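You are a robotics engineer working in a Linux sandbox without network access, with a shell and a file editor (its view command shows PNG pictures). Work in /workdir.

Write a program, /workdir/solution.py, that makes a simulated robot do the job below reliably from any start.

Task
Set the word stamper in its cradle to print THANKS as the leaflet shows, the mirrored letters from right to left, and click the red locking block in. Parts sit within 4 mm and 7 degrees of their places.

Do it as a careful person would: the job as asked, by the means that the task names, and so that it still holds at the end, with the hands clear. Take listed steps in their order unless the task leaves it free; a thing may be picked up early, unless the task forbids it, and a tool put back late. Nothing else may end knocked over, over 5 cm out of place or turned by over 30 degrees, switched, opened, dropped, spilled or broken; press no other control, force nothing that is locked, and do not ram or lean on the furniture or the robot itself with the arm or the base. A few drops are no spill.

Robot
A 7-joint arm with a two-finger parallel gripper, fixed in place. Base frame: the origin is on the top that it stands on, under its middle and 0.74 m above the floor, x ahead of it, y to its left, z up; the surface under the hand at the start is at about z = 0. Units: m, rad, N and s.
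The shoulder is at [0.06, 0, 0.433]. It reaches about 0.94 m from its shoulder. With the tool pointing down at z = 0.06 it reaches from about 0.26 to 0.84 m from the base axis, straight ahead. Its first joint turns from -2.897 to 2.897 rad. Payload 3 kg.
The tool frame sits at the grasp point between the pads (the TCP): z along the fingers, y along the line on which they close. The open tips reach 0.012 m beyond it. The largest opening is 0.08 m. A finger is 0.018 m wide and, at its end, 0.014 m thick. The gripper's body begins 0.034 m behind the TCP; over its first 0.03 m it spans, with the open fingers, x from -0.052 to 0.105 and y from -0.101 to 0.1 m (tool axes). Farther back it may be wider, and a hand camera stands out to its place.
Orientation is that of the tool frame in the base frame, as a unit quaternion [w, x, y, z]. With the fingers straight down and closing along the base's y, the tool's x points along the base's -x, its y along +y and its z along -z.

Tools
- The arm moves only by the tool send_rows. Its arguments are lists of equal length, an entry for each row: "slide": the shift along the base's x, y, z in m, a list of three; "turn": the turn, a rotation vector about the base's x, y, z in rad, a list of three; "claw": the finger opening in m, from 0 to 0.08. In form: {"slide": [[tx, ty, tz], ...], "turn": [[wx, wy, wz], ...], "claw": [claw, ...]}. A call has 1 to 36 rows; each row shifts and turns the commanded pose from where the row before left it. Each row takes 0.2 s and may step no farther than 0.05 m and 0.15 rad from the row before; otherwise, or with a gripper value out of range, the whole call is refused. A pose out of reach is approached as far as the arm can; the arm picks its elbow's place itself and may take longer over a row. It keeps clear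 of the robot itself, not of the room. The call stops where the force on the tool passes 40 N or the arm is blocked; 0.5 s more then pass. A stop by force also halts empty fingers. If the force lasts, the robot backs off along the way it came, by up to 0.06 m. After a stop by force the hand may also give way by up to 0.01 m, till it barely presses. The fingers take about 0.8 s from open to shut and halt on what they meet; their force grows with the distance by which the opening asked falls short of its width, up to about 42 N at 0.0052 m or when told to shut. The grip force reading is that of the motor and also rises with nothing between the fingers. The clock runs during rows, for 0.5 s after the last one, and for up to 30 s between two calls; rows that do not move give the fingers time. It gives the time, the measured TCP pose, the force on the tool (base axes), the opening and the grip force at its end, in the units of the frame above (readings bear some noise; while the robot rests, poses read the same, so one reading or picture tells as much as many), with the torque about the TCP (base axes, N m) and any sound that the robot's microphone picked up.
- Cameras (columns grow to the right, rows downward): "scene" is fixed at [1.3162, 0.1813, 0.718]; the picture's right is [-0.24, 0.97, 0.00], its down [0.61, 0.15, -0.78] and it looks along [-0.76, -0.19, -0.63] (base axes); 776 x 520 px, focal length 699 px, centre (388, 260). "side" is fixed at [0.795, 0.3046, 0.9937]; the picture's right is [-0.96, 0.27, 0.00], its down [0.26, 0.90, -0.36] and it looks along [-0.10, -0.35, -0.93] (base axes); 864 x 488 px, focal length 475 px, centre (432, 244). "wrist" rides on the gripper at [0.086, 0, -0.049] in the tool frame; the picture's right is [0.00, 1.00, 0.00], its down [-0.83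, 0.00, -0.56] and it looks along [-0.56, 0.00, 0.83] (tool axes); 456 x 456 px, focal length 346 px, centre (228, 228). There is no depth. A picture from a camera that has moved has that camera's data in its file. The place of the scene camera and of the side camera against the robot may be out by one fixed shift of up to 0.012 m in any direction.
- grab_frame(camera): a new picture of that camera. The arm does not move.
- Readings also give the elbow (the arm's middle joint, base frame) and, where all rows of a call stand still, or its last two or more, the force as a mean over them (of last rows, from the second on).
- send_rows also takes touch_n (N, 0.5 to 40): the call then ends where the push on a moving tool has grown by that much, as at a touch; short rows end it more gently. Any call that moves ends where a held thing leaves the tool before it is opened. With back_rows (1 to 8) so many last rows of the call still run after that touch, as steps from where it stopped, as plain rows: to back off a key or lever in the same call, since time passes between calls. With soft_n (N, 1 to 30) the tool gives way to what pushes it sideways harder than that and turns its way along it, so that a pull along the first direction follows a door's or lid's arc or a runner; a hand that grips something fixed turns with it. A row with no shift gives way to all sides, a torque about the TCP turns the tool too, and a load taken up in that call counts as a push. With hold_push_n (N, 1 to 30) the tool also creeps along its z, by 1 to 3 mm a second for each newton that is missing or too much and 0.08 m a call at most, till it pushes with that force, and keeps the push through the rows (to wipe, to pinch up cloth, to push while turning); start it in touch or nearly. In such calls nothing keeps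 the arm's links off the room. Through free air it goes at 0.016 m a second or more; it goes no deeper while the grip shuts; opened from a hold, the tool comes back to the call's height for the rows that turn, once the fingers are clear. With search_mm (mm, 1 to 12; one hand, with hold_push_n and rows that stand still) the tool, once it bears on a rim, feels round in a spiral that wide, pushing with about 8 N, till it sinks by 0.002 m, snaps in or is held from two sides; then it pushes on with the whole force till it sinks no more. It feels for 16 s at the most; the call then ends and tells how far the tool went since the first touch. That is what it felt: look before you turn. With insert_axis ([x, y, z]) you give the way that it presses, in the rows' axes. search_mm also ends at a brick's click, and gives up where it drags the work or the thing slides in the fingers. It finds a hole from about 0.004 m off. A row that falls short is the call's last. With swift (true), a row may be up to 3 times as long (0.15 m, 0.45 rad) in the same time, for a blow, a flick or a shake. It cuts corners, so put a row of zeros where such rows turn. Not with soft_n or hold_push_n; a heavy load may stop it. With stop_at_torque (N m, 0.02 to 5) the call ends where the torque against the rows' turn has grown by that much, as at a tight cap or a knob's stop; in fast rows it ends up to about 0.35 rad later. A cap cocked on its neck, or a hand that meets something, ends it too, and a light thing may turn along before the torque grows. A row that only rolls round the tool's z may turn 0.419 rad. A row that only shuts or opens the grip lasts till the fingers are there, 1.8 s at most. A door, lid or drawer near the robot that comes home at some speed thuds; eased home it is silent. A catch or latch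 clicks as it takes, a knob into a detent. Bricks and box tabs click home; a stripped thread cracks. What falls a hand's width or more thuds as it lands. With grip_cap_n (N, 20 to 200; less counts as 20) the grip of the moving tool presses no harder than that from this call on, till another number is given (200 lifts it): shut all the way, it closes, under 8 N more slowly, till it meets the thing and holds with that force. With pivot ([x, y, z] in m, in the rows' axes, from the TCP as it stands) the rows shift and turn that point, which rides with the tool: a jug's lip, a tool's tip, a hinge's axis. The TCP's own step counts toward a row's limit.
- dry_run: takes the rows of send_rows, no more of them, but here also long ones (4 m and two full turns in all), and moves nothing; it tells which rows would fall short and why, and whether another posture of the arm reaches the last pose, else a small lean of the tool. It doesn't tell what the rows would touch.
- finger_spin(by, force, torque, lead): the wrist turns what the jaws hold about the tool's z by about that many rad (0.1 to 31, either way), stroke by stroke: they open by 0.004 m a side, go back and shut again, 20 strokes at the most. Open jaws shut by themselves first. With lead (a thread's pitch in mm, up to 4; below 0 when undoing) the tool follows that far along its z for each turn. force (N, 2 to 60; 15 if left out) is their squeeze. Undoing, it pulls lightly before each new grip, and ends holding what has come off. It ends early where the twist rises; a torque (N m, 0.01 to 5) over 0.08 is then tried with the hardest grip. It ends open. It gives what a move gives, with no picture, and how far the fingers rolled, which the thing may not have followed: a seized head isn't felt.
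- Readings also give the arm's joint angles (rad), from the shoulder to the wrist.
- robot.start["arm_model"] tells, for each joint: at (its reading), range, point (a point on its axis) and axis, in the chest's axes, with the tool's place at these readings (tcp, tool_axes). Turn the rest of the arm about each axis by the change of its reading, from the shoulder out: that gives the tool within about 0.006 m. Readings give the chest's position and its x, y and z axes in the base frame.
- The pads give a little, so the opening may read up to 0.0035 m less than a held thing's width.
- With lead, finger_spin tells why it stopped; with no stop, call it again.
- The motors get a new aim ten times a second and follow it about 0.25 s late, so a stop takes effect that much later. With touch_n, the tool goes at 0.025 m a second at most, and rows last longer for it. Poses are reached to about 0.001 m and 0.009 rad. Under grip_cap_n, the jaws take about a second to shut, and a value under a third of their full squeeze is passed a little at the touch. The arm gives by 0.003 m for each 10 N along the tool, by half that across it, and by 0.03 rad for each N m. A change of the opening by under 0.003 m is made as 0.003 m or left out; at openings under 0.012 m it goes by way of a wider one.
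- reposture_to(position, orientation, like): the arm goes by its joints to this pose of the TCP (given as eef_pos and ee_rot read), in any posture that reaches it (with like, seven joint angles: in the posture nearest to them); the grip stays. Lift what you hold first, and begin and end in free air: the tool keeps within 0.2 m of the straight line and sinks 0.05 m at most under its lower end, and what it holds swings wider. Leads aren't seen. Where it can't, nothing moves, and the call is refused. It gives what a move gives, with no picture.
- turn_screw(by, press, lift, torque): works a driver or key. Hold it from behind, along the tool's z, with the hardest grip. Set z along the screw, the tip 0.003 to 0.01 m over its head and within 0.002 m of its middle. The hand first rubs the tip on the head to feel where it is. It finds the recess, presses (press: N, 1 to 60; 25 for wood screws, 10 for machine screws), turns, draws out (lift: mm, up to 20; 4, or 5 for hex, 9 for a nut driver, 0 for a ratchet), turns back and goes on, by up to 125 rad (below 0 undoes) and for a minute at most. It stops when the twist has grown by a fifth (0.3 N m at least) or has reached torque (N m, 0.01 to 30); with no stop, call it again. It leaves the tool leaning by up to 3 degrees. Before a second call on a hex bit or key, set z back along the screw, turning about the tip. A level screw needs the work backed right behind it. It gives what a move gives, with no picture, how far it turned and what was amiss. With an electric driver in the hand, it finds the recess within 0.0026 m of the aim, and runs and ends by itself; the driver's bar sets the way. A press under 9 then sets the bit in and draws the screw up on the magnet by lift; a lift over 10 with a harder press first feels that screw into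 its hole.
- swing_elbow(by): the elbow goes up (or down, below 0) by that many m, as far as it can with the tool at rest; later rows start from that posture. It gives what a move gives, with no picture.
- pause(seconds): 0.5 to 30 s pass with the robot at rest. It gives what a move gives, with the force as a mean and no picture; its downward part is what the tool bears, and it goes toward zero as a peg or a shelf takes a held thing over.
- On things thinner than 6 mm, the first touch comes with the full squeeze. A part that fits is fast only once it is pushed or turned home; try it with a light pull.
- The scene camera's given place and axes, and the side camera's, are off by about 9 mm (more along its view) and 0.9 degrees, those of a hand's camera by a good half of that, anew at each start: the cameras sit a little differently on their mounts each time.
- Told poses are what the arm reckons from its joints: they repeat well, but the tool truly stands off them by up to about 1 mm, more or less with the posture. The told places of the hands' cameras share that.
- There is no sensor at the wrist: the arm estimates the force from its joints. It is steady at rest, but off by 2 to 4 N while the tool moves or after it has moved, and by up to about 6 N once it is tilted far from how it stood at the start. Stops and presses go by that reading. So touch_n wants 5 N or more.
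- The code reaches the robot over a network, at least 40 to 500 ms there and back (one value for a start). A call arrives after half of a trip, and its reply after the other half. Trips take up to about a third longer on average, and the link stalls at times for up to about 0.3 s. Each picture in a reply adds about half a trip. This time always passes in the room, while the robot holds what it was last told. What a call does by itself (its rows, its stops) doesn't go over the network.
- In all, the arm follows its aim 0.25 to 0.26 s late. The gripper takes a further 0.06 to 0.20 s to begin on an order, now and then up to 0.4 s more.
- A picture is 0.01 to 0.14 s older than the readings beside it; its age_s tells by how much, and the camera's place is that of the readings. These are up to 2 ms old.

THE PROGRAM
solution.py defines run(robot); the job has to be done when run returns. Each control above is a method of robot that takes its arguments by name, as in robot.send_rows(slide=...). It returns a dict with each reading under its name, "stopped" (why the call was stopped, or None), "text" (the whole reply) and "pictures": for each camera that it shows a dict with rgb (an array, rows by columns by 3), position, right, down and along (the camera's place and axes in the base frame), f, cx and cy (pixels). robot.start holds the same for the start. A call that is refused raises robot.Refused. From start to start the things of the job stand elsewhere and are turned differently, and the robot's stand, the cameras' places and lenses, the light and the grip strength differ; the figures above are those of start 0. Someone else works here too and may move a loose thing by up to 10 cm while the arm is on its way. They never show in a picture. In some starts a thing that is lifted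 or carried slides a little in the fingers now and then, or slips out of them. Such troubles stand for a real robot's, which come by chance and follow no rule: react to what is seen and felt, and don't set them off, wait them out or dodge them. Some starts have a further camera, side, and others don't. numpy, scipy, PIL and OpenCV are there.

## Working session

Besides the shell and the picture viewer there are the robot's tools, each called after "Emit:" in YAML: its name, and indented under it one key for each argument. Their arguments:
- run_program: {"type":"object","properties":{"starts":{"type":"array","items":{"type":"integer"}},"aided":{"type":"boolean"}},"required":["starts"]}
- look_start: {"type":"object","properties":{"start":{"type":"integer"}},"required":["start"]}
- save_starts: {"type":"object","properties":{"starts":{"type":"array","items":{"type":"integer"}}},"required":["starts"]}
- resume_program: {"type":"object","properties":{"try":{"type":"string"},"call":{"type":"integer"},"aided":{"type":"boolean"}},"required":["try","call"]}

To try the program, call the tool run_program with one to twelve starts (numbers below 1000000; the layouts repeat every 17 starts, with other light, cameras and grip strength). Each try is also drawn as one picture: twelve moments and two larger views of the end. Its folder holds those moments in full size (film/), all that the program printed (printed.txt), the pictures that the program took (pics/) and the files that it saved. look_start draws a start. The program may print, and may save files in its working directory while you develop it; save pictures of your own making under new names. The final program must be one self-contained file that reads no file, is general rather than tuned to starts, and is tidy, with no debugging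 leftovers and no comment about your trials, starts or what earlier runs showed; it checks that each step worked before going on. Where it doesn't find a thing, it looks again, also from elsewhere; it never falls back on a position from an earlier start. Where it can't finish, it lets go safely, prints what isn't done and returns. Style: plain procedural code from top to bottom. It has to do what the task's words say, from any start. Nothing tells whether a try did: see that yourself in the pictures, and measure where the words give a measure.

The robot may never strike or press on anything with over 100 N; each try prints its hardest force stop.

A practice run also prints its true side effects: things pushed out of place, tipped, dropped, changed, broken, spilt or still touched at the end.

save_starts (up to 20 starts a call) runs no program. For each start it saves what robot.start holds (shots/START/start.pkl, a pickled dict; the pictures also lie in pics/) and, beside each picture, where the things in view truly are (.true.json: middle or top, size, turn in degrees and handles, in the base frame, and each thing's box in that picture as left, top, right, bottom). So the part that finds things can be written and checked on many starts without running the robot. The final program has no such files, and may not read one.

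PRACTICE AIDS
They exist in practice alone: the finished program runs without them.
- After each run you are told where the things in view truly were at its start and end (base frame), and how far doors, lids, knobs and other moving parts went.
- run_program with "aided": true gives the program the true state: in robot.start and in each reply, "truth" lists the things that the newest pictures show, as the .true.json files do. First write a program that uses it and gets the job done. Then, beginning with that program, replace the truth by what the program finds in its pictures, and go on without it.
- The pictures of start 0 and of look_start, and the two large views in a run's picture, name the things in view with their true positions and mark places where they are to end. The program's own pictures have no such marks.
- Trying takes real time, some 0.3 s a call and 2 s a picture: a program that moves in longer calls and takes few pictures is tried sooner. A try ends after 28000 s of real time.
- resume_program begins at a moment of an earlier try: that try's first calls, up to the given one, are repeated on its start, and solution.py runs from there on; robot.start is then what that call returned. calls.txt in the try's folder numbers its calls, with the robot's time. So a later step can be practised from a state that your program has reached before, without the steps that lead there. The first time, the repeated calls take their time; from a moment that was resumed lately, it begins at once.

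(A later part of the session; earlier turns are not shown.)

Emit:
run_program:
  starts: [32,56,57,58,59,60,61]
  aided: false

```text
start 32: the program ran to its end; ended at 716 s after 424 calls; force stops 0; side effects: none; picture: runs/027_start32/film.png
truly, at the start (base frame, m): stamper channel middle [0.66, 0.077, 0.022], turned 149.0 degrees; letter t block middle [0.426, -0.104, 0.014], turned 163.0 degrees; letter h block middle [0.528, -0.069, 0.014], turned -63.0 degrees; letter a block middle [0.809, -0.161, 0.014], turned 67.0 degrees; letter n block middle [0.372, -0.179, 0.014], turned -54.0 degrees; letter k block middle [0.492, 0.102, 0.014], turned 67.0 degrees; letter s block middle [0.674, -0.173, 0.014], turned -96.0 degrees; locking block middle [0.816, -0.099, 0.008], turned -11.0 degrees; letter y block middle [0.4, -0.03, 0.014], turned 5.0 degrees; stamper cradle middle [0.65, -0.045, 0.015], turned -180.0 degrees; stamper leaflet middle [0.563, -0.342, 0.133], turned 171.0 degrees; letter r block middle [0.34, -0.095, 0.014], turned -175.0 degrees
truly, at the end (base frame, m): stamper channel middle [0.655, -0.045, 0.034], turned -180.0 degrees; letter t block middle [0.592, -0.045, 0.06], turned 179.0 degrees; letter h block middle [0.612, -0.045, 0.06], turned -180.0 degrees; letter a block middle [0.632, -0.045, 0.06], turned -180.0 degrees; letter n block middle [0.652, -0.045, 0.06], turned -180.0 degrees; letter k block middle [0.672, -0.045, 0.06], turned -180.0 degrees; letter s block middle [0.692, -0.045, 0.06], turned 0.0 degrees; locking block middle [0.711, -0.045, 0.058], turned 0.0 degrees; stamper cradle middle [0.65, -0.045, 0.015], turned -180.0 degrees; letter y block middle [0.4, -0.03, 0.014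], turned 5.0 degrees; stamper leaflet middle [0.563, -0.342, 0.133], turned 171.0 degrees; letter e block middle [0.89, -0.105, 0.014], turned -180.0 degrees
Done: the stamper is set to print THANKS and the locking block has clicked in.

start 56: the program ran to its end; ended at 546 s after 309 calls; force stops 0; side effects: none; picture: runs/027_start56/film.png
truly, at the start (base frame, m): stamper channel middle [0.597, 0.617, 0.022], turned 20.0 degrees; letter t block middle [0.436, 0.251, 0.014], turned -47.0 degrees; letter h block middle [0.508, 0.231, 0.014], turned -82.0 degrees; letter a block middle [0.649, 0.449, 0.014], turned 112.0 degrees; letter n block middle [0.375, 0.086, 0.014], turned -83.0 degrees; letter k block middle [0.539, 0.279, 0.014], turned 117.0 degrees; letter s block middle [0.615, 0.301, 0.014], turned -15.0 degrees; locking block middle [0.709, 0.357, 0.008], turned -43.0 degrees; stamper leaflet middle [0.68, 0.085, 0.133], turned -128.0 degrees; stamper cradle middle [0.527, 0.393, 0.015], turned -135.0 degrees; letter y block middle [0.339, 0.226, 0.014], turned 50.0 degrees; letter r block middle [0.343, 0.138, 0.014], turned -130.0 degrees
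truly, at the end (base frame, m): stamper channel middle [0.529, 0.396, 0.034], turned -135.0 degrees; letter t block middle [0.484, 0.351, 0.06], turned -135.0 degrees; letter h block middle [0.498, 0.365, 0.06], turned 45.0 degrees; letter a block middle [0.513, 0.379, 0.06], turned -135.0 degrees; letter n block middle [0.527, 0.394, 0.06], turned 46.0 degrees; letter k block middle [0.541, 0.408, 0.06], turned -134.0 degrees; letter s block middle [0.555, 0.422, 0.06], turned -134.0 degrees; locking block middle [0.569, 0.436, 0.058], turned 45.0 degrees; stamper cradle middle [0.527, 0.393, 0.015], turned -135.0 degrees; letter y block middle [0.339, 0.226, 0.014], turned 50.0 degrees; letter e block middle [0.739, 0.52, 0.014], turned -135.0 degrees; letter r block middle [0.343, 0.138, 0.014], turned -130.0 degrees; stamper leaflet middle [0.68, 0.085, 0.133], turned -128.0 degrees
Done: the stamper is set to print THANKS and the locking block has clicked in.

start 57: the program ran to its end; ended at 666 s after 430 calls; force stops 0; side effects: none; picture: runs/027_start57/film.png
truly, at the start (base frame, m): stamper channel middle [0.792, 0.025, 0.022], turned 91.0 degrees; letter t block middle [0.513, -0.187, 0.014], turned -80.0 degrees; letter h block middle [0.575, 0.011, 0.014], turned -46.0 degrees; letter a block middle [0.754, -0.252, 0.014], turned -38.0 degrees; letter n block middle [0.485, -0.06, 0.014], turned -174.0 degrees; letter k block middle [0.44, -0.028, 0.014], turned -138.0 degrees; letter s block middle [0.62, -0.203, 0.014], turned 105.0 degrees; locking block middle [0.797, -0.171, 0.008], turned 145.0 degrees; letter y block middle [0.4, -0.08, 0.014], turned 5.0 degrees; stamper cradle middle [0.65, -0.095, 0.015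], turned 180.0 degrees; letter r block middle [0.34, -0.145, 0.014], turned -175.0 degrees
truly, at the end (base frame, m): stamper channel middle [0.653, -0.095, 0.034], turned -179.0 degrees; letter t block middle [0.59, -0.096, 0.06], turned -179.0 degrees; letter h block middle [0.61, -0.096, 0.06], turned 1.0 degrees; letter a block middle [0.63, -0.095, 0.06], turned -179.0 degrees; letter n block middle [0.65, -0.095, 0.06], turned 1.0 degrees; letter k block middle [0.67, -0.094, 0.06], turned -179.0 degrees; letter s block middle [0.69, -0.094, 0.06], turned -179.0 degrees; locking block middle [0.71, -0.094, 0.058], turned 1.0 degrees; stamper cradle middle [0.65, -0.095, 0.015], turned -180.0 degrees; letter y block middle [0.4, -0.08, 0.014], turned 5.0 degrees; letter e block middle [0.89, -0.155, 0.014], turned 180.0 degrees; letter r block middle [0.34, -0.145, 0.014], turned -175.0 degrees; stamper leaflet middle [0.656, -0.432, 0.133], turned 178.0 degrees
Done: the stamper is set to print THANKS and the locking block has clicked in.

start 58: the program ran to its end; ended at 647 s after 431 calls; force stops 0; side effects: none; picture: runs/027_start58/film.png
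truly, at the start (base frame, m): stamper channel middle [0.264, -0.638, 0.022], turned 11.0 degrees; letter t block middle [0.145, -0.574, 0.014], turned -70.0 degrees; letter h block middle [0.364, -0.353, 0.014], turned -4.0 degrees; letter a block middle [0.53, -0.518, 0.014], turned -123.0 degrees; letter n block middle [0.174, -0.244, 0.014], turned -41.0 degrees; letter k block middle [0.381, -0.264, 0.014], turned -111.0 degrees; letter s block middle [0.165, -0.528, 0.014], turned -41.0 degrees; locking block middle [0.436, -0.629, 0.008], turned -159.0 degrees; stamper cradle middle [0.357, -0.491, 0.015], turned 135.0 degrees; letter y block middle [0.191, -0.304, 0.014], turned -40.0 degrees; letter r block middle [0.103, -0.308, 0.014], turned 140.0 degrees
truly, at the end (base frame, m): stamper channel middle [0.359, -0.494, 0.034], turned 135.0 degrees; letter t block middle [0.314, -0.449, 0.06], turned 135.0 degrees; letter h block middle [0.329, -0.464, 0.06], turned 135.0 degrees; letter a block middle [0.343, -0.478, 0.06], turned 135.0 degrees; letter n block middle [0.357, -0.492, 0.06], turned 135.0 degrees; letter k block middle [0.371, -0.506, 0.06], turned 135.0 degrees; letter s block middle [0.385, -0.52, 0.06], turned 135.0 degrees; locking block middle [0.399, -0.534, 0.058], turned -44.0 degrees; stamper cradle middle [0.357, -0.491, 0.015], turned 135.0 degrees; letter y block middle [0.191, -0.304, 0.014], turned -40.0 degrees; letter e block middle [0.485, -0.703, 0.014], turned 135.0 degrees; stamper leaflet middle [0.126, -0.774, 0.133], turned 133.0 degrees
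Done: the stamper is set to print THANKS and the locking block has clicked in.

start 59: the program ran to its end; ended at 681 s after 357 calls; force stops 0; side effects: none; picture: runs/027_start59/film.png
truly, at the start (base frame, m): stamper channel middle [0.854, -0.044, 0.022], turned -135.0 degrees; letter t block middle [0.388, -0.219, 0.014], turned -109.0 degrees; letter h block middle [0.472, 0.039, 0.014], turned 157.0 degrees; letter a block middle [0.755, -0.148, 0.014], turned -150.0 degrees; letter n block middle [0.479, -0.176, 0.014], turned 159.0 degrees; letter k block middle [0.555, 0.026, 0.014], turned -169.0 degrees; letter s block middle [0.624, -0.172, 0.014], turned -160.0 degrees; locking block middle [0.705, -0.237, 0.008], turned 124.0 degrees; stamper leaflet middle [0.58, -0.397, 0.133], turned 172.0 degrees; letter r block middle [0.29, -0.145, 0.014], turned -175.0 degrees; letter y block middle [0.35, -0.08, 0.014], turned 5.0 degrees; stamper cradle middle [0.6, -0.095, 0.015], turned 180.0 degrees
truly, at the end (base frame, m): stamper channel middle [0.603, -0.094, 0.034], turned -179.0 degrees; letter t block middle [0.54, -0.095, 0.06], turned -179.0 degrees; letter h block middle [0.56, -0.095, 0.06], turned 1.0 degrees; letter a block middle [0.58, -0.094, 0.06], turned -179.0 degrees; letter n block middle [0.6, -0.094, 0.06], turned -179.0 degrees; letter k block middle [0.62, -0.094, 0.06], turned -179.0 degrees; letter s block middle [0.64, -0.094, 0.06], turned -179.0 degrees; locking block middle [0.66, -0.094, 0.058], turned -180.0 degrees; stamper cradle middle [0.6, -0.095, 0.015], turned 180.0 degrees; letter y block middle [0.35, -0.08, 0.014], turned 5.0 degrees; stamper leaflet middle [0.58, -0.397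, 0.133], turned 172.0 degrees; letter e block middle [0.84, -0.155, 0.014], turned 180.0 degrees; letter r block middle [0.29, -0.145, 0.014], turned -175.0 degrees
Done: the stamper is set to print THANKS and the locking block has clicked in.

start 60: the program ran to its end; ended at 684 s after 433 calls; force stops 0; side effects: none; picture: runs/027_start60/film.png
truly, at the start (base frame, m): stamper channel middle [0.798, 0.182, 0.022], turned -176.0 degrees; letter t block middle [0.461, -0.071, 0.014], turned 124.0 degrees; letter h block middle [0.6, 0.158, 0.014], turned 85.0 degrees; letter a block middle [0.821, 0.011, 0.014], turned 46.0 degrees; letter n block middle [0.402, -0.115, 0.014], turned -124.0 degrees; letter k block middle [0.502, 0.155, 0.014], turned 135.0 degrees; letter s block middle [0.555, -0.005, 0.014], turned -49.0 degrees; locking block middle [0.876, 0.015, 0.008], turned -124.0 degrees; stamper leaflet middle [0.727, -0.226, 0.133], turned 178.0 degrees; letter r block middle [0.39, 0.005, 0.014], turned -175.0 degrees
truly, at the end (base frame, m): stamper channel middle [0.703, 0.055, 0.034], turned -180.0 degrees; letter t block middle [0.64, 0.055, 0.06], turned -180.0 degrees; letter h block middle [0.66, 0.055, 0.06], turned -180.0 degrees; letter a block middle [0.68, 0.055, 0.06], turned -180.0 degrees; letter n block middle [0.7, 0.055, 0.06], turned 0.0 degrees; letter k block middle [0.72, 0.055, 0.06], turned -180.0 degrees; letter s block middle [0.74, 0.055, 0.06], turned 0.0 degrees; locking block middle [0.76, 0.055, 0.058], turned 1.0 degrees; stamper cradle middle [0.7, 0.055, 0.015], turned -180.0 degrees; letter y block middle [0.45, 0.07, 0.014], turned 5.0 degrees; stamper leaflet middle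 [0.727, -0.226, 0.133], turned 178.0 degrees; letter e block middle [0.94, -0.005, 0.014], turned -180.0 degrees; letter r block middle [0.39, 0.005, 0.014], turned -175.0 degrees
Done: the stamper is set to print THANKS and the locking block has clicked in.

start 61: the program ran to its end; ended at 603 s after 408 calls; force stops 0; side effects: none; picture: runs/027_start61/film.png
truly, at the start (base frame, m): stamper channel middle [0.658, 0.591, 0.022], turned -32.0 degrees; letter t block middle [0.463, 0.121, 0.014], turned -75.0 degrees; letter h block middle [0.395, 0.207, 0.014], turned -99.0 degrees; letter a block middle [0.687, 0.296, 0.014], turned 54.0 degrees; letter n block middle [0.422, 0.038, 0.014], turned 72.0 degrees; letter k block middle [0.304, 0.373, 0.014], turned 115.0 degrees; letter s block middle [0.583, 0.267, 0.014], turned 76.0 degrees; locking block middle [0.724, 0.325, 0.008], turned 120.0 degrees; letter r block middle [0.343, 0.067, 0.014], turned -130.0 degrees; letter y block middle [0.339, 0.156, 0.014], turned 50.0 degrees; stamper leaflet middle [0.755, 0.121, 0.133], turned -138.0 degrees; stamper cradle middle [0.527, 0.322, 0.015], turned -135.0 degrees
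truly, at the end (base frame, m): stamper channel middle [0.529, 0.324, 0.034], turned -135.0 degrees; letter t block middle [0.485, 0.279, 0.06], turned -135.0 degrees; letter h block middle [0.499, 0.293, 0.06], turned 45.0 degrees; letter a block middle [0.513, 0.307, 0.06], turned -135.0 degrees; letter n block middle [0.527, 0.321, 0.06], turned -135.0 degrees; letter k block middle [0.541, 0.336, 0.06], turned -135.0 degrees; letter s block middle [0.555, 0.35, 0.06], turned 45.0 degrees; locking block middle [0.569, 0.364, 0.058], turned 45.0 degrees; stamper cradle middle [0.526, 0.322, 0.015], turned -135.0 degrees; letter y block middle [0.339, 0.156, 0.014], turned 50.0 degrees; stamper leaflet middle [0.755, 0.121, 0.133], turned -138.0 degrees; letter e block middle [0.739, 0.449, 0.014], turned -135.0 degrees; letter r block middle [0.343, 0.067, 0.014], turned -130.0 degrees
Done: the stamper is set to print THANKS and the locking block has clicked in.
```

View /workdir/runs/027_start32/film.png

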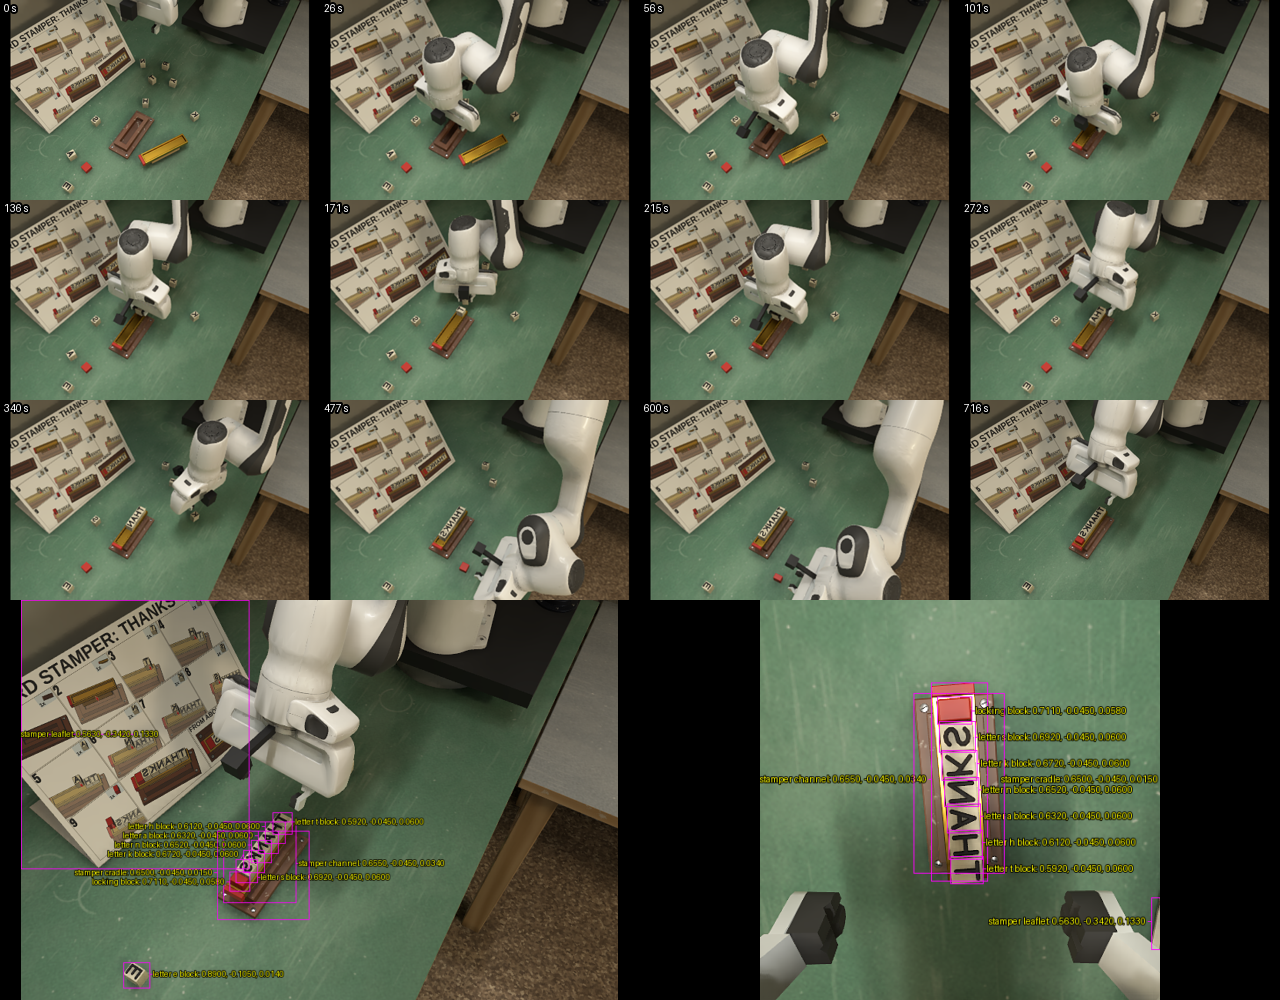

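View /workdir/runs/027_start58/film.png

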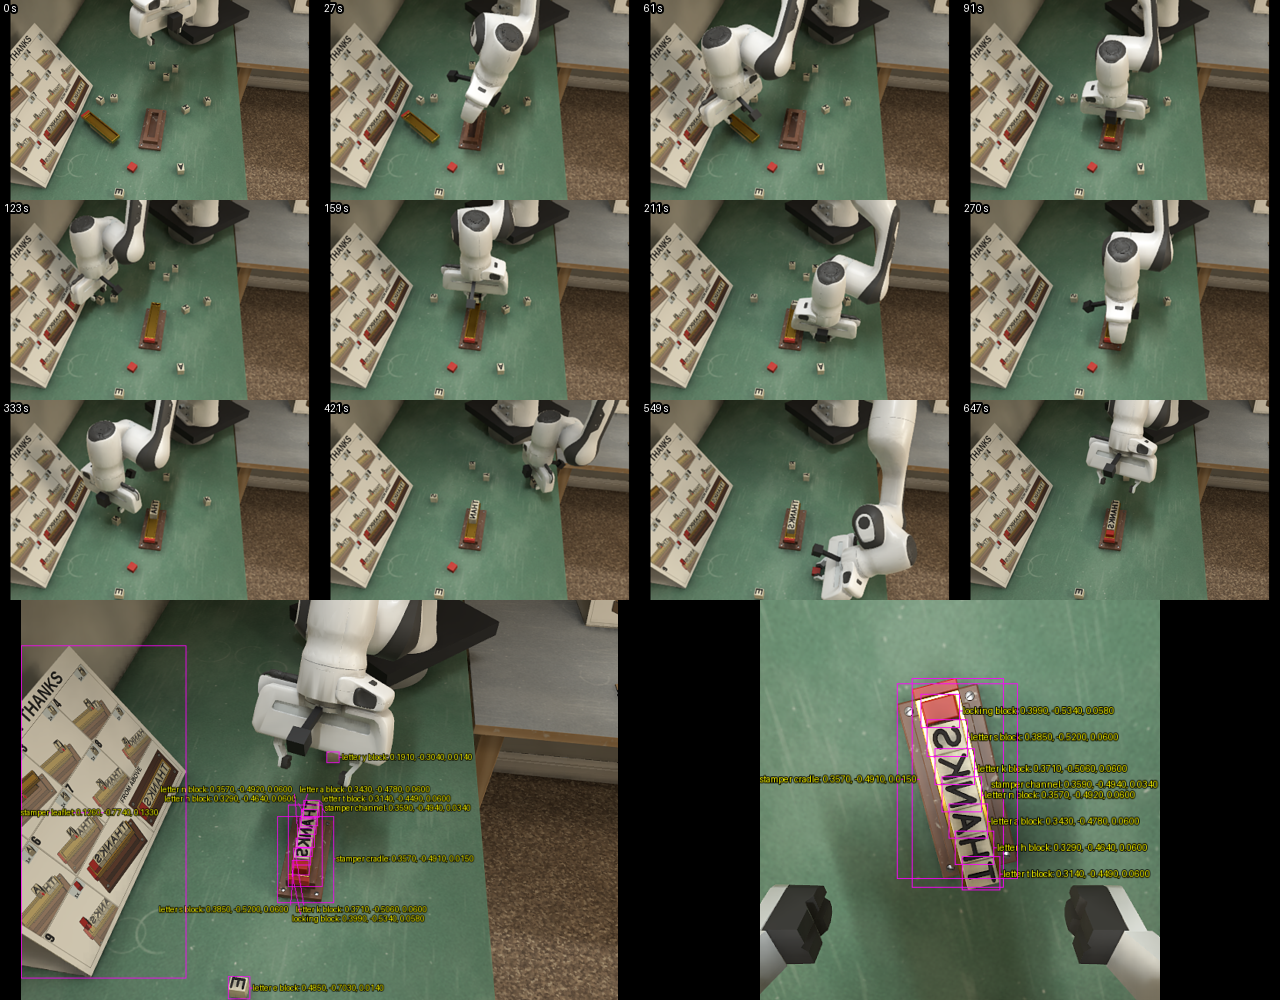

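```bash
cd /workdir && sed -n 60,620p solution.py
```

```text
def heading(pose):
    return np.arctan2(pose[1, 0], pose[0, 0])


def wrap(angle, middle=0.0):
    return (angle - middle + np.pi) % (2 * np.pi) - np.pi + middle


def box(x, y, z):
    """Low and high corner, in m, from extents in mm; one number stands for plus and minus that much."""
    return np.array([e if np.ndim(e) else (-e, e) for e in (x, y, z)], float).T * MM


def corners(part):
    return np.array(list(itertools.product(*part.T)))


def solids(pose, parts):
    """Boxes of a thing at a pose, as middles, axes and half sizes."""
    parts = np.array(parts)
    return apply(pose, parts.mean(1)), np.repeat(pose[None, :3, :3], len(parts), 0), (parts[:, 1] - parts[:, 0]) / 2


def joined(groups):
    return tuple(np.concatenate(column) for column in zip(*groups))


def gap(first, second):
    """The least clearance between two sets of boxes, by separating axes; below 0 they overlap."""
    (c1, r1, h1), (c2, r2, h2) = first, second
    i, j = np.indices((len(c1), len(c2))).reshape(2, -1)
    a, b = r1[i].transpose(0, 2, 1), r2[j].transpose(0, 2, 1)
    axes = np.concatenate([a, b, np.cross(a[:, :, None], b[:, None]).reshape(-1, 9, 3)], 1)
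    length = np.linalg.norm(axes, axis=2)
    apart = (np.abs(axes @ (c2[j] - c1[i])[:, :, None]) - np.abs(axes @ r1[i]) @ h1[i][:, :, None]
             - np.abs(axes @ r2[j]) @ h2[j][:, :, None])[:, :, 0]
    return np.where(length > 1e-3, apart / np.maximum(length, 1e-3), -1).max(1).min()


def crossings(points, eye, boxes):
    """Where the line from each point (0) to the eye (1) enters and leaves each box."""
    middle, axes, half = boxes
    start = np.einsum("nmi,mij->nmj", points[:, None] - middle, axes)
    ray = np.einsum("mi,mij->mj", eye - middle, axes) - start + 1e-12
    one, other = (0.05 * MM - half - start) / ray, (half - 0.05 * MM - start) / ray
    return np.minimum(one, other).max(2), np.maximum(one, other).min(2)


def hidden(points, eye, boxes):
    """Which points the boxes hide from the eye."""
    enter, leave = crossings(points, eye, boxes)
    return ((enter < leave) & (leave > 0) & (enter < 1)).any(1)


# ---------------------------------------------------------------- the things and the hand

def shape(parts, hollow=None, bevel=0.0, spacing=1.0):
    """A thing made of boxes, the last of them with a hollow open to the top, and points along its edges."""
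    rows = []
    for part in parts + ([] if hollow is None else [hollow]):
        for along, sides in itertools.product(range(3), itertools.product((0, 1), repeat=2)):
            across = [axis for axis in range(3) if axis != along]
            faces = np.eye(3)[across] * (2 * np.array(sides) - 1)[:, None] * (part is not hollow)
            for step in np.arange(part[0, along] + 1.5 * MM, part[1, along] - 1.4 * MM, spacing * MM):
                point = np.full(3, step)
                point[across] = part[sides, across]
                rows.append((point, np.eye(3)[along], faces))
    walls = list(parts)
    if hollow is not None:
        whole = walls.pop()
        for axis, side in ((0, 0), (0, 1), (1, 0), (1, 1), (2, 0)):
            wall = whole.copy()
            wall[1 - side, axis] = hollow[side, axis]
            if wall[1, axis] > wall[0, axis]:
                walls.append(wall)
    points, tangents, faces = map(np.array, zip(*rows))
    return SimpleNamespace(parts=parts, walls=walls, points=points, tangents=tangents, faces=faces, bevel=bevel * MM)


# The channel's handle stands in the cradle's slot; the blocks stand in the channel's trough.
SLOT = box(51.5, 12, (12, 30))
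TROUGH = box(69.6, 12.6, (34, 44))
RED_END = box((-80, -76), 12, (44, 44))
CRADLE = shape([box(82, 36, (2, 12)), box(66, 24, (12, 30))], SLOT, spacing=2)
CHANNEL = shape([box(50, 11, (0, 30)), box((-81.5, -73.5), 16.4, (30, 44)), box(73.5, 16.4, (30, 44))], TROUGH,
                bevel=0.3, spacing=1.5)
HANDLE_SAG = 10.2 * DEG
LOCK = shape([box(8, 11.8, 11.8)], bevel=1.0, spacing=0.7)
LETTER = shape([box(10.1, 12.1, 12.8)], bevel=0.8, spacing=0.7)
LEAFLET = shape([box(210, (0, 2), (0, 297))], spacing=5)
LEAFLET_LEAN = rigid((-27 * DEG, 0, 0))

WORD = "THANKS"
ORDER = ["channel", *WORD, "lock"]
SAME_UPSIDE_DOWN = "HNS"
GLYPH_FACE = shifted(z=0.0143)
# The mirrored letters as lines through x, y points in mm; R, Y and E are spares that must be told from the others.
STROKES = {
    "T": [[-6.3, 8.3, 6.3, 8.3], [0, 8.3, 0, -8.3]],
    "H": [[-6.3, 8.3, -6.3, -8.3], [6.3, 8.3, 6.3, -8.3], [-6.3, 0, 6.3, 0]],
    "A": [[-6.3, -8.3, 0, 8.3, 6.3, -8.3], [-4, -2.3, 4, -2.3]],
    "N": [[-6.3, 8.3, -6.3, -8.3, 6.3, 8.3, 6.3, -8.3]],
    "K": [[6.3, 8.3, 6.3, -8.3], [-5.8, 8.3, 6.3, -1.8], [1.7, 2, -6.3, -8.3]],
    "S": [[-5.3, 5.7, -2.8, 7.8, 0, 8.3, 3.2, 7.6, 5.3, 5.2, 5.1, 2.6, 2.8, 0.7,
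           -2.8, -0.7, -5.1, -2.6, -5.3, -5.2, -3.2, -7.6, 0, -8.3, 2.8, -7.8, 5.3, -5.7]],
    "R": [[6, -8.3, 6, 8.3, -2, 8.3, -5, 6.8, -5.8, 3.8, -4.8, 0.8, -2, -0.5, 6, -0.5], [0.5, -0.5, -6.2, -8.3]],
    "Y": [[-6.3, 8.3, 0, 0, 6.3, 8.3], [0, 0, 0, -8.3]],
    "E": [[-6, 8.3, 5.5, 8.3, 5.5, -8.3, -6, -8.3], [5.5, 0, -3.5, 0]],
}


def glyph(strokes):
    """A letter's face at one pixel to the mm, rows along its y."""
    face = np.full((230, 190), 255, np.uint8)
    cv2.polylines(face, [np.int32(np.reshape(line, (-1, 2)) * 10 + (95, 115)) for line in strokes], False, 0, 37)
    return cv2.GaussianBlur(cv2.resize(np.float32(face), (19, 23), interpolation=cv2.INTER_AREA), (0, 0), 0.6)


GLYPHS = {name: glyph(strokes) for name, strokes in STROKES.items()}
MODELS = {"channel": CHANNEL, "lock": LOCK, **dict.fromkeys(GLYPHS, LETTER)}


def bulk(name):
    """The boxes that a loose thing fills, a letter's raised strokes included."""
    return [box(10, 12, (-12.8, 15.8))] if name in GLYPHS else MODELS[name].walls


def body(name):
    """The box by which a thing is held."""
    return CHANNEL.parts[-1] if name == "channel" else bulk(name)[0]


def squared(name, pose, direction):
    """The pose, turned about the thing's body till the nearest of its axes lies along the direction."""
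    axis = max([*pose[:3, :3].T, *-pose[:3, :3].T], key=lambda axis: axis @ direction)
    middle = apply(pose, body(name).mean(0))
    return rigid(Rotation.align_vectors([direction], [axis])[0].as_matrix(), middle) @ shifted(*-middle) @ pose


def resting(name, pose):
    """The pose, raised or lowered till the thing's lowest corner is on the bench."""
    return shifted(z=-min(apply(pose, corners(part))[:, 2].min() for part in bulk(name))) @ pose


def settled(name, pose):
    """The pose into which a thing sinks from this one on the bench; the channel on its side sags on to its handle."""
    pose = squared(name, pose, UP)
    return resting(name, pose @ rigid((-HANDLE_SAG * pose[2, 1] * (name == "channel"), 0, 0)))


HALF_TURNS = [np.eye(4)] + [rigid(np.pi * axis) for axis in np.eye(3)[::-1]]
QUARTER_ROLL = rigid((np.pi / 2, 0, 0))


def alike(name):
    """The turns after which a thing looks the same; the lock's width and height differ too little to be seen."""
    if name == "lock":
        return HALF_TURNS + [turn @ QUARTER_ROLL for turn in HALF_TURNS]
    return HALF_TURNS[:2 if name in SAME_UPSIDE_DOWN else 1]


def nearest_like(name, pose, before):
    """Of the poses that look the same as this one, the one that is turned least from before."""
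    return min((pose @ same for same in alike(name)), key=lambda option: angle_between(option, before))


# The tool pointing down; the camera's nominal place and the boxes round the hand, both in the tool frame.
DOWN = rigid((0, np.pi, 0))
CAMERA = rigid((0, -0.5979, 0), (0.086, 0, -0.049)) @ flat(0, 0, np.pi / 2)
HAND = [box(30, 104, (-120, -35)), box((-55, -30), 25, (-88, -45)), box((70, 108), 18, (-90, -48)),
        box((30, 80), 8, (-100, -75)), box(50, 50, (-270, -110)), box(75, 75, (-165, -115))]


def fingers(opening):
    """The boxes round both fingers, in the tool frame."""
    inner = opening / 2 / MM
    return [box(x, sorted((side * (inner + near), side * (inner + far))), z) for side in (-1, 1)
            for x, near, far, z in ((9.3, 0, 14.5, (-8, 12)), (10, 4, 21, (-16, -8)), (11, 6, 28, (-36, -16)))]


# ---------------------------------------------------------------- pictures and fitting

def prepare(shot, opening, tint):
    """A hand camera picture with the tool's pose, and its colours measured against the green of the bench (tint)."""
    axes = Rotation.from_matrix(np.stack([shot["right"], shot["down"], shot["along"]], 1)).as_matrix()
    rgb = shot["rgb"].astype(np.float32)
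    lab = cv2.cvtColor(rgb / 255, cv2.COLOR_RGB2Lab) * np.float32([1, 1.5, 1.5])
    red, green, blue = cv2.split(np.log(cv2.GaussianBlur(rgb, (0, 0), 0.8) + 8))
    if tint is None:
        greenest = red - green < np.percentile(red - green, 40)
        tint = np.median((red - green)[greenest]), np.median((blue - green)[greenest])
    return SimpleNamespace(tool=rigid(axes, shot["position"]) @ inv(CAMERA), opening=opening, f=shot["f"],
                           centre=np.array([shot["cx"], shot["cy"]]) - 0.5, size=np.array(rgb.shape[1::-1]),
                           lab=cv2.GaussianBlur(lab, (0, 0), 0.6), grey=rgb.mean(2), tint=tint,
                           redness=red - green - tint[0], yellowness=green - blue + tint[1])


def project(pic, mount, points):
    """The pixels at which points show; mount is the camera's place in the tool frame."""
    seen = apply(inv(pic.tool @ mount), points)
    return seen[..., :2] / np.maximum(seen[..., 2:], 1e-3) * pic.f + pic.centre


def on_plane(pic, mount, pixels, height):
    """The points at this height that show at these pixels."""
    eye = pic.tool @ mount
    rays = np.insert((np.asarray(pixels, float) - pic.centre) / pic.f, 2, 1, axis=-1) @ eye[:3, :3].T
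    return eye[:3, 3] + rays * (height - eye[2, 3]) / np.minimum(rays[..., 2:], -1e-3)


def sample(image, pixels, outside=0.0):
    grid = np.clip(pixels, -1e4, 1e4).astype(np.float32)
    return cv2.remap(image, grid, None, cv2.INTER_LINEAR, borderValue=(outside,) * 3)


def nearest_edges(pic, pixels, normal, span):
    """How far along the normal from each pixel the nearest strong edge lies, and how clear it is, from 0 to 1."""
    steps = np.arange(-span - 1, span + 1.01, 0.25)
    line = pixels[:, None] + steps[:, None] * normal[:, None]
    profile = sum(sample(pic.lab, np.clip(line + k * (normal[:, ::-1] * [1, -1])[:, None], 0, pic.size - 1))
                  for k in (-1.5, -0.5, 0.5, 1.5)) / 4
    strength = np.linalg.norm(profile[:, 6:] - profile[:, :-6], axis=2)
    steps = steps[3:-3]
    peak = (strength[:, 1:-1] >= strength[:, :-2]) & (strength[:, 1:-1] >= strength[:, 2:])
    merit = peak * strength[:, 1:-1] * np.exp(-0.5 * (steps[1:-1] / span) ** 2)
    best, rows = merit.argmax(1) + 1, np.arange(len(pixels))
    before, top, after = (strength[rows, best + k] for k in (-1, 0, 1))
    offset = steps[best] + 0.25 * np.clip(0.5 * (before - after) / np.minimum(before - 2 * top + after, -1e-6), -1, 1)
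    return offset, np.clip((top - 2) / 6, 0, 1) * peak.any(1)


def edge_terms(pic, mount, model, pose, span, cover=None):
    """Looks for the model's edges within span pixels of where the pose puts them.

    Gives the offsets in pixels, their weights, and their derivatives by a twist of the thing and of the camera.
    """
    in_camera = inv(pic.tool @ mount) @ pose
    eye = inv(in_camera)[:3, 3]
    sight = eye - model.points
    facing = np.einsum("nki,ni->nk", model.faces, sight) > 0
    outline = facing[:, 0] != facing[:, 1]
    corner = model.faces.sum(1)
    sideways = np.cross(sight, model.tangents)
    sideways *= np.sign((sideways * corner).sum(1))[:, None] / np.linalg.norm(sideways, axis=1)[:, None]
    points = model.points + model.bevel * (np.where(outline[:, None], sideways, corner / np.sqrt(2)) - corner)
    seen = apply(in_camera, points)
    depth = np.maximum(seen[:, 2:], 1e-3)
    pixels = seen[:, :2] / depth * pic.f + pic.centre
    blockers = [solids(inv(pose) @ pic.tool, fingers(pic.opening)), solids(np.eye(4), model.walls)]
    keep = (pixels > 3).all(1) & (pixels < pic.size - 4).all(1) & (outline | (span <= 4))
    keep[keep] = ~hidden(model.points[keep], eye, joined(blockers))
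    if cover is not None:
        keep[keep] = ~hidden(apply(pose, model.points[keep]), apply(pose, eye), cover)
    if keep.sum() < 10:
        return np.zeros(0), np.zeros(0), np.zeros((0, 6)), np.zeros((0, 6))
    points, seen, depth, pixels = points[keep], seen[keep], depth[keep], pixels[keep]
    plane = np.cross(seen, model.tangents[keep] @ in_camera[:3, :3].T)
    plane /= np.linalg.norm(plane[:, :2], axis=1)[:, None]
    offset, weight = nearest_edges(pic, pixels, plane[:, :2], span)
    pull = plane * pic.f / depth
    own = pull @ in_camera[:3, :3]
    return offset, weight, np.hstack([own, np.cross(points, own)]), -np.hstack([pull, np.cross(seen, pull)])


def robust_step(offset, weight, jacobian, span, slack, drift):
    """The step that best explains the offsets, with the sum of all steps held near zero within slack."""
    step = np.zeros(len(slack))
    for scale in (1.0, 0.5, 0.25, 0.25):
        trust = weight / (1 + ((offset - jacobian @ step) / max(0.4, span * scale)) ** 2) / (3 + span ** 2 / 2)
        normal = jacobian.T @ (trust[:, None] * jacobian) + np.diag(slack ** -2.0)
        step = np.linalg.solve(normal, jacobian.T @ (trust * offset) - drift / slack ** 2)
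    return step


# How far a fit may shift and turn a thing that rests on the bench.
ON_BENCH = np.array([20 * MM, 20 * MM, 0.05 * MM, 0.001, 0.001, 0.3])


def refine(pics, mount, model, pose, spans, slack=ON_BENCH, frame=np.eye(3), cover=None):
    """Moves the pose till the model's edges lie on the pictures' edges; slack is along the axes of frame.

    Gives the pose and the share of the edges that are found in place.
    """
    drift = np.zeros(6)
    for span in spans:
        terms = [edge_terms(pic, mount, model, pose, span, cover) for pic in pics]
        offset, weight, jacobian, _ = joined(terms)
        basis = np.kron(np.eye(2), pose[:3, :3].T @ frame)
        step = robust_step(offset, weight, jacobian @ basis, span, slack, drift)
        drift += step
        twist = basis @ step
        pose = pose @ rigid(twist[3:], twist[:3])
    misses = (offset - jacobian @ twist) / np.maximum(1, 0.35 * MM * np.linalg.norm(jacobian[:, :3], axis=1))
    return pose, np.sum(np.exp(-misses ** 2 / 2) * np.minimum(1, 2 * weight)) / max(1, len(misses))


def best_of(fits):
    """Of (pose, score) pairs, the one with the highest score."""
    return max(fits, key=lambda fit: fit[1], default=(None, 0.0))


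def silhouette(pic, mount, pose, parts, grow=0.0):
    mask = np.zeros(pic.grey.shape, np.uint8)
    for part in parts:
        pixels = project(pic, mount, apply(pose, corners(part + [[-grow], [grow]])))
        cv2.fillConvexPoly(mask, cv2.convexHull(np.int32(np.clip(pixels, -2e4, 2e4) * 16)), 1, shift=4)
    return mask > 0


def covered(pic, mount, boxes, grow):
    """The pixels in which these boxes, grown by that much, hide the bench."""
    coarse = np.indices(pic.size[::-1] // 3).transpose(1, 2, 0)[..., ::-1] * 3 + 1
    ground = on_plane(pic, mount, coarse.reshape(-1, 2), 0.0)
    mask = hidden(ground, (pic.tool @ mount)[:3, 3], (boxes[0], boxes[1], boxes[2] + grow))
    return cv2.resize(np.uint8(mask.reshape(coarse.shape[:2])), pic.size, interpolation=cv2.INTER_NEAREST) > 0


def in_view(pic, mount, points, cover):
    """Whether all points lie within the picture and none of the covering boxes hides one."""
    pixels = project(pic, mount, points)
    outside = (pixels < 1).any() or (pixels > pic.size - 2).any()
    return not (outside or hidden(points, (pic.tool @ mount)[:3, 3], cover).any())


def scale_at(pic, mount, pose):
    """Pixels to the m at a pose."""
    return pic.f / distance(pic.tool @ mount, pose)


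def steepness(pic, mount, point):
    """The cosine of the angle from straight down at which the camera sees a point."""
    sight = (pic.tool @ mount)[:3, 3] - point
    return sight[2] / np.linalg.norm(sight)


def spans_for(pic, mount, pose, doubt):
    """Narrowing search widths in pixels for a pose that may be out by doubt."""
    widest = max(2, doubt * scale_at(pic, mount, pose))
    return [int(round(span)) for span in np.geomspace(widest, 2, 4)] + [2]


def overlap(pic, mount, model, pose, evidence, reach):
    """Slides a thing over the bench by up to reach pixels till its silhouette covers the most evidence."""
    mask = silhouette(pic, mount, pose, model.parts)
    left, top, width, height = cv2.boundingRect(np.uint8(mask))
    if width == 0:
        return 0.0, pose
    field = np.pad(evidence, reach)[top:top + height + 2 * reach, left:left + width + 2 * reach]
    score = cv2.matchTemplate(field, np.float32(mask[top:top + height, left:left + width]), cv2.TM_CCORR)
    _, best, _, place = cv2.minMaxLoc(score)
    middle = apply(pose, model.parts[-1].mean(0))
    moved = on_plane(pic, mount, project(pic, mount, middle) + place - reach, middle[2])
    return best, shifted(*(moved - middle)) @ pose


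def blobs(mask, least, most=np.inf):
    """The connected patches of a mask whose size lies between these numbers of pixels, largest first."""
    _, labels, stats, _ = cv2.connectedComponentsWithStats(np.uint8(mask), connectivity=4)
    sizes = stats[:, cv2.CC_STAT_AREA]
    return [labels == k for k in np.argsort(-sizes) if k and least <= sizes[k] <= most]


def grown(mask, pixels):
    return cv2.dilate(np.uint8(mask), np.ones((2 * pixels + 1,) * 2, np.uint8)) > 0


def pixels_of(mask):
    return np.argwhere(mask)[:, ::-1].astype(float)


def footprint(pic, mount, mask, height):
    """Pose, length and width of the least rectangle round a patch that lies at this height."""
    ground = on_plane(pic, mount, cv2.convexHull(np.int32(pixels_of(mask)))[:, 0], height)
    (x, y), (a, b), turn = cv2.minAreaRect(np.float32(ground[:, :2]))
    return flat(x, y, (turn + 90 * (b > a)) * DEG), max(a, b), min(a, b)


def things_mask(pic):
    """All that isn't the green of the bench."""
    return cv2.morphologyEx(np.uint8(pic.redness > 0.2), cv2.MORPH_OPEN, np.ones((3, 3), np.uint8)) > 0


def brass_mask(pic):
    return (pic.redness > 0.2) & (pic.yellowness > 0.4)


def red_mask(pic):
    return (pic.redness > 0.6) & (pic.redness - pic.yellowness > 0.76)


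def letter_mask(pic):
    return (pic.redness > 0.2) & (pic.redness < 0.46) & (pic.yellowness < 0.38)


def lattice(frame, space):
    """Points all through a box in a frame, 2.5 mm apart."""
    return apply(frame, np.stack(np.meshgrid(*(np.arange(*extent, 2.5 * MM) for extent in space.T), indexing="ij"), 3))


def behind(pic, mount, mask, points):
    """For each point of a lattice, 1 where it lies behind the mask, else 0; NaN where it is out of the picture."""
    pixels = project(pic, mount, points.reshape(len(points), -1, 3))
    return sample(np.float32(mask), pixels, np.nan).reshape(points.shape[:3])


def evidence_for(pic, mask):
    """1 within the mask and -1 on the bare bench."""
    return np.float32(mask) - np.float32(pic.redness < 0.2)


def likeness(pic, mount, name, pose):
    """The edges that a picture shows on a held thing, laid on its body, as a model to follow it by."""
    parts = [box(10.1, 12.1, (-12.8, 14.3))] if name in GLYPHS else MODELS[name].walls
    mask = silhouette(pic, mount, pose, parts, 1 * MM)
    mask &= ~silhouette(pic, mount, pic.tool, fingers(pic.opening), 0.7 * MM)
    slopes = np.stack([cv2.Sobel(cv2.GaussianBlur(pic.lab, (0, 0), 1), -1, *order) for order in ((1, 0), (0, 1))], 3)
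    steepest = np.linalg.norm(slopes, axis=3).argmax(2)
    slope = np.take_along_axis(slopes, steepest[..., None, None], 2)[:, :, 0]
    mask &= cv2.Canny(*cv2.split(np.int16(slope * 10)), 70, 110, L2gradient=True) > 0
    pixels, normal = pixels_of(mask), slope[mask] / np.linalg.norm(slope[mask], axis=1)[:, None]
    if len(pixels) < 50:
        return MODELS[name]
    offset, weight = nearest_edges(pic, pixels, normal, 2)
    eye = inv(pose) @ pic.tool @ mount
    ends = apply(eye, np.insert((pixels + offset[:, None] * normal - pic.centre) / pic.f, 2, 1, axis=1))
    enter, leave = crossings(ends, eye[:3, 3], solids(np.eye(4), parts))
    depth = np.where(leave - enter > -2.5 * MM, 1 - leave, np.inf).min(1)
    keep = (weight > 0.4) & (np.abs(offset) < 1) & (depth < 1)
    sight = (ends - eye[:3, 3])[keep]
    points = eye[:3, 3] + sight * (depth[keep, None] - 0.1 * MM)
    tangents = np.cross(np.insert(normal[keep], 2, 0, axis=1), UP) @ eye[:3, :3].T
    return SimpleNamespace(points=points, tangents=tangents, faces=np.stack([-sight, sight], 1),
                           walls=MODELS[name].walls, bevel=0.0)


# ---------------------------------------------------------------- finding the things

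# How far a fit may shift and turn a thing while the camera's place is in doubt.
LOOSE = np.array([15 * MM] * 3 + [0.03, 0.03, 0.1])


def find_cradle(pic, mount):
    """The pose of the empty cradle, either way round, or None."""
    brown = (pic.redness > 0.34) & (pic.yellowness < 0.35)
    for patch in blobs(cv2.morphologyEx(np.uint8(brown), cv2.MORPH_CLOSE, np.ones((5, 5), np.uint8)), 600):
        guess, length, width = footprint(pic, mount, patch, 0.012)
        if 0.14 < length < 0.2 and 0.06 < width < 0.1:
            pose, found = refine([pic], mount, CRADLE, guess, (6, 4, 3, 2, 2), LOOSE)
            if found > 0.55:
                return flat(*pose[:2, 3], heading(pose))
    return None


def find_moved_cradle(pic, mount, before, load, cover):
    """The cradle's pose within a hand's width of where it was, or None; load are the boxes in it, in its own frame."""
    evidence = evidence_for(pic, pic.redness > 0.34)
    evidence[covered(pic, mount, cover, 3 * MM)] = 0
    reach = int(0.13 * scale_at(pic, mount, before))
    _, guess = max((overlap(pic, mount, CRADLE, before @ flat(0, 0, yaw * DEG), evidence, reach)
                    for yaw in range(-60, 61, 4)), key=lambda fit: fit[0])
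    pose, found = best_of(refine([pic], mount, CRADLE, guess @ shifted(x), (5, 4, 3, 2, 2), cover=solids(guess, load))
                          for x in (-5 * MM, 0, 5 * MM))
    return pose if found > 0.55 else None


def sight_cradle(pic, mount, pose, rough):
    """The cradle's pose in the camera's frame, or None; rough, where the camera's place is hardly known yet."""
    if rough:
        _, pose = overlap(pic, mount, CRADLE, pose, evidence_for(pic, pic.redness > 0.34), 50)
    pose, found = refine([pic], mount, CRADLE, pose, (12, 8, 6) * rough + (4, 3, 2, 2), LOOSE)
    return inv(pic.tool @ mount) @ pose if found > 0.58 else None


def calibrate(sightings, cradle):
    """The camera's place on the hand and the cradle's pose that best explain all (tool, cradle in camera) pairs."""
    marks = corners(box(70, 28, (12, 30)))
    slack = np.array([8 * MM] * 3 + [0.012] * 3 + [20 * MM, 20 * MM, 1 * MM, 0.004, 0.004, 0.1])

    def unpack(x):
        return CAMERA @ rigid(x[3:6], x[:3]), cradle @ rigid(x[9:], x[6:9])

    def misfit(x):
        mount, pose = unpack(x)
        errors = []
        for tool, seen in sightings:
            told, shown = apply(inv(tool @ mount) @ pose, marks), apply(seen, marks)
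            errors.append((told[:, :2] / told[:, 2:] - shown[:, :2] / shown[:, 2:]).ravel() / 0.004)
        return np.concatenate(errors + [x / slack])

    return unpack(least_squares(misfit, np.zeros(12), x_scale=slack, loss="soft_l1").x)


def leaflet_guesses(pic, mount, cradle):
    """Where the leaflet's face may be, from the straight lower edge that the printed paper turns to the cradle."""
    bench = pic.redness < 0.2
    paper = things_mask(pic) & ~covered(pic, mount, solids(pic.tool, fingers(pic.opening)), 9 * MM)
    white = 1.5 * np.median(pic.grey[bench])
    paper = sum(patch for patch in blobs(paper, 1500) if np.median(pic.redness[patch]) < 0.38
                and np.percentile(pic.grey[patch], 80) > max(white, 1.25 * np.percentile(pic.grey[patch], 20)))
    ground = on_plane(pic, mount, pixels_of((paper > 0) & grown(bench, 1)), 0.0)
    most, guesses = 50, []
    for yaw in np.arange(0, 360, 0.5) * DEG:
        frame = flat(*cradle[:2, 3], yaw)
        local = apply(inv(frame), ground)
        counts, edges = np.histogram(local[:, 1], np.arange(0.1, 0.5, 2 * MM))
        line = edges[np.argmax(counts[1:] + counts[:-1]) + 1]
        along = np.sort(local[np.abs(local[:, 1] - line) < 2.5 * MM, 0])
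        if len(along) > most and along[0] < 0.15 and along[-1] > -0.15:
            most = len(along)
            guesses = [frame @ shifted(x, line) @ LEAFLET_LEAN for x in (along[0] + 0.21, along[-1] - 0.21)]
    return guesses


def find_leaflet(pics, mount, cradle):
    """The pose of the leaflet's face, or None."""
    slack = np.array([20 * MM, 20 * MM, 1 * MM, 0.002, 0.002, 0.05])
    pose, found = best_of(refine(pics, mount, LEAFLET, guess, (12, 8, 6, 4, 3, 2), slack)
                          for pic in pics for guess in leaflet_guesses(pic, mount, cradle))
    return pose if found > 0.4 else None


def find_front(pics, mount, cradle):
    """A frame on the bench's front edge, which runs along the cradle; its y points into the bench."""
    y, x = np.mgrid[-0.1:-0.6:-0.01, -0.2:0.2:0.01]
    ground = apply(cradle, np.dstack([x, y, 0 * x]))
    green = np.any([sample(pic.redness, project(pic, mount, ground), 1.0) < 0.2 for pic in pics], 0)
    return cradle @ shifted(y=y[green.mean(1) > 0.2, 0].min(initial=-0.1))


def read_face(pic, mount, face, reach, names):
    """The best match of these glyphs within reach mm of a block's face: score, name and the block's pose."""
    y, x = np.mgrid[-11 - reach:12 + reach, -9 - reach:10 + reach] * MM
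    patch = sample(pic.grey, project(pic, mount, apply(face, np.dstack([x, y, 0 * x]))))
    best = -1.0, None, None
    for name in names:
        _, score, _, place = cv2.minMaxLoc(cv2.matchTemplate(patch, GLYPHS[name], cv2.TM_CCOEFF_NORMED))
        if score > best[0]:
            best = score, name, face @ shifted(*(np.array(place) - reach) * MM) @ inv(GLYPH_FACE)
    return best


def find_letter(pic, mount, patch, cover):
    """Name and pose of a letter that stands face up in a patch of the picture."""
    height = LETTER.parts[0][1, 2] + GLYPH_FACE[2, 3]
    ground = on_plane(pic, mount, pixels_of(patch), height)
    middle = ground.mean(0)
    if steepness(pic, mount, middle) < 0.66:
        return None, None
    reach = int(np.clip(np.linalg.norm(ground - middle, axis=1).max() / MM - 8, 6, 40))
    reads = [read_face(pic, mount, flat(*middle[:2], yaw, height), reach, GLYPHS) for yaw in np.arange(36) * 10 * DEG]
    score, name, pose = max(reads, key=lambda read: read[0])
    if score < 0.6 or not in_view(pic, mount, apply(pose @ GLYPH_FACE, corners(box(9, 11, 0))), cover):
        return None, None
    if scale_at(pic, mount, pose) * MM < 1.1:
        return (name, pose) if score > 0.72 else (None, None)
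    pose, found = refine([pic], mount, LETTER, pose, spans_for(pic, mount, pose, 1.5 * MM), cover=cover)
    score, again, _ = read_face(pic, mount, pose @ GLYPH_FACE, 2, GLYPHS)
    return (name, pose) if found > 0.5 and score > 0.68 and again == name else (None, None)


def block_fits(pic, mount, name, patch, cover):
```

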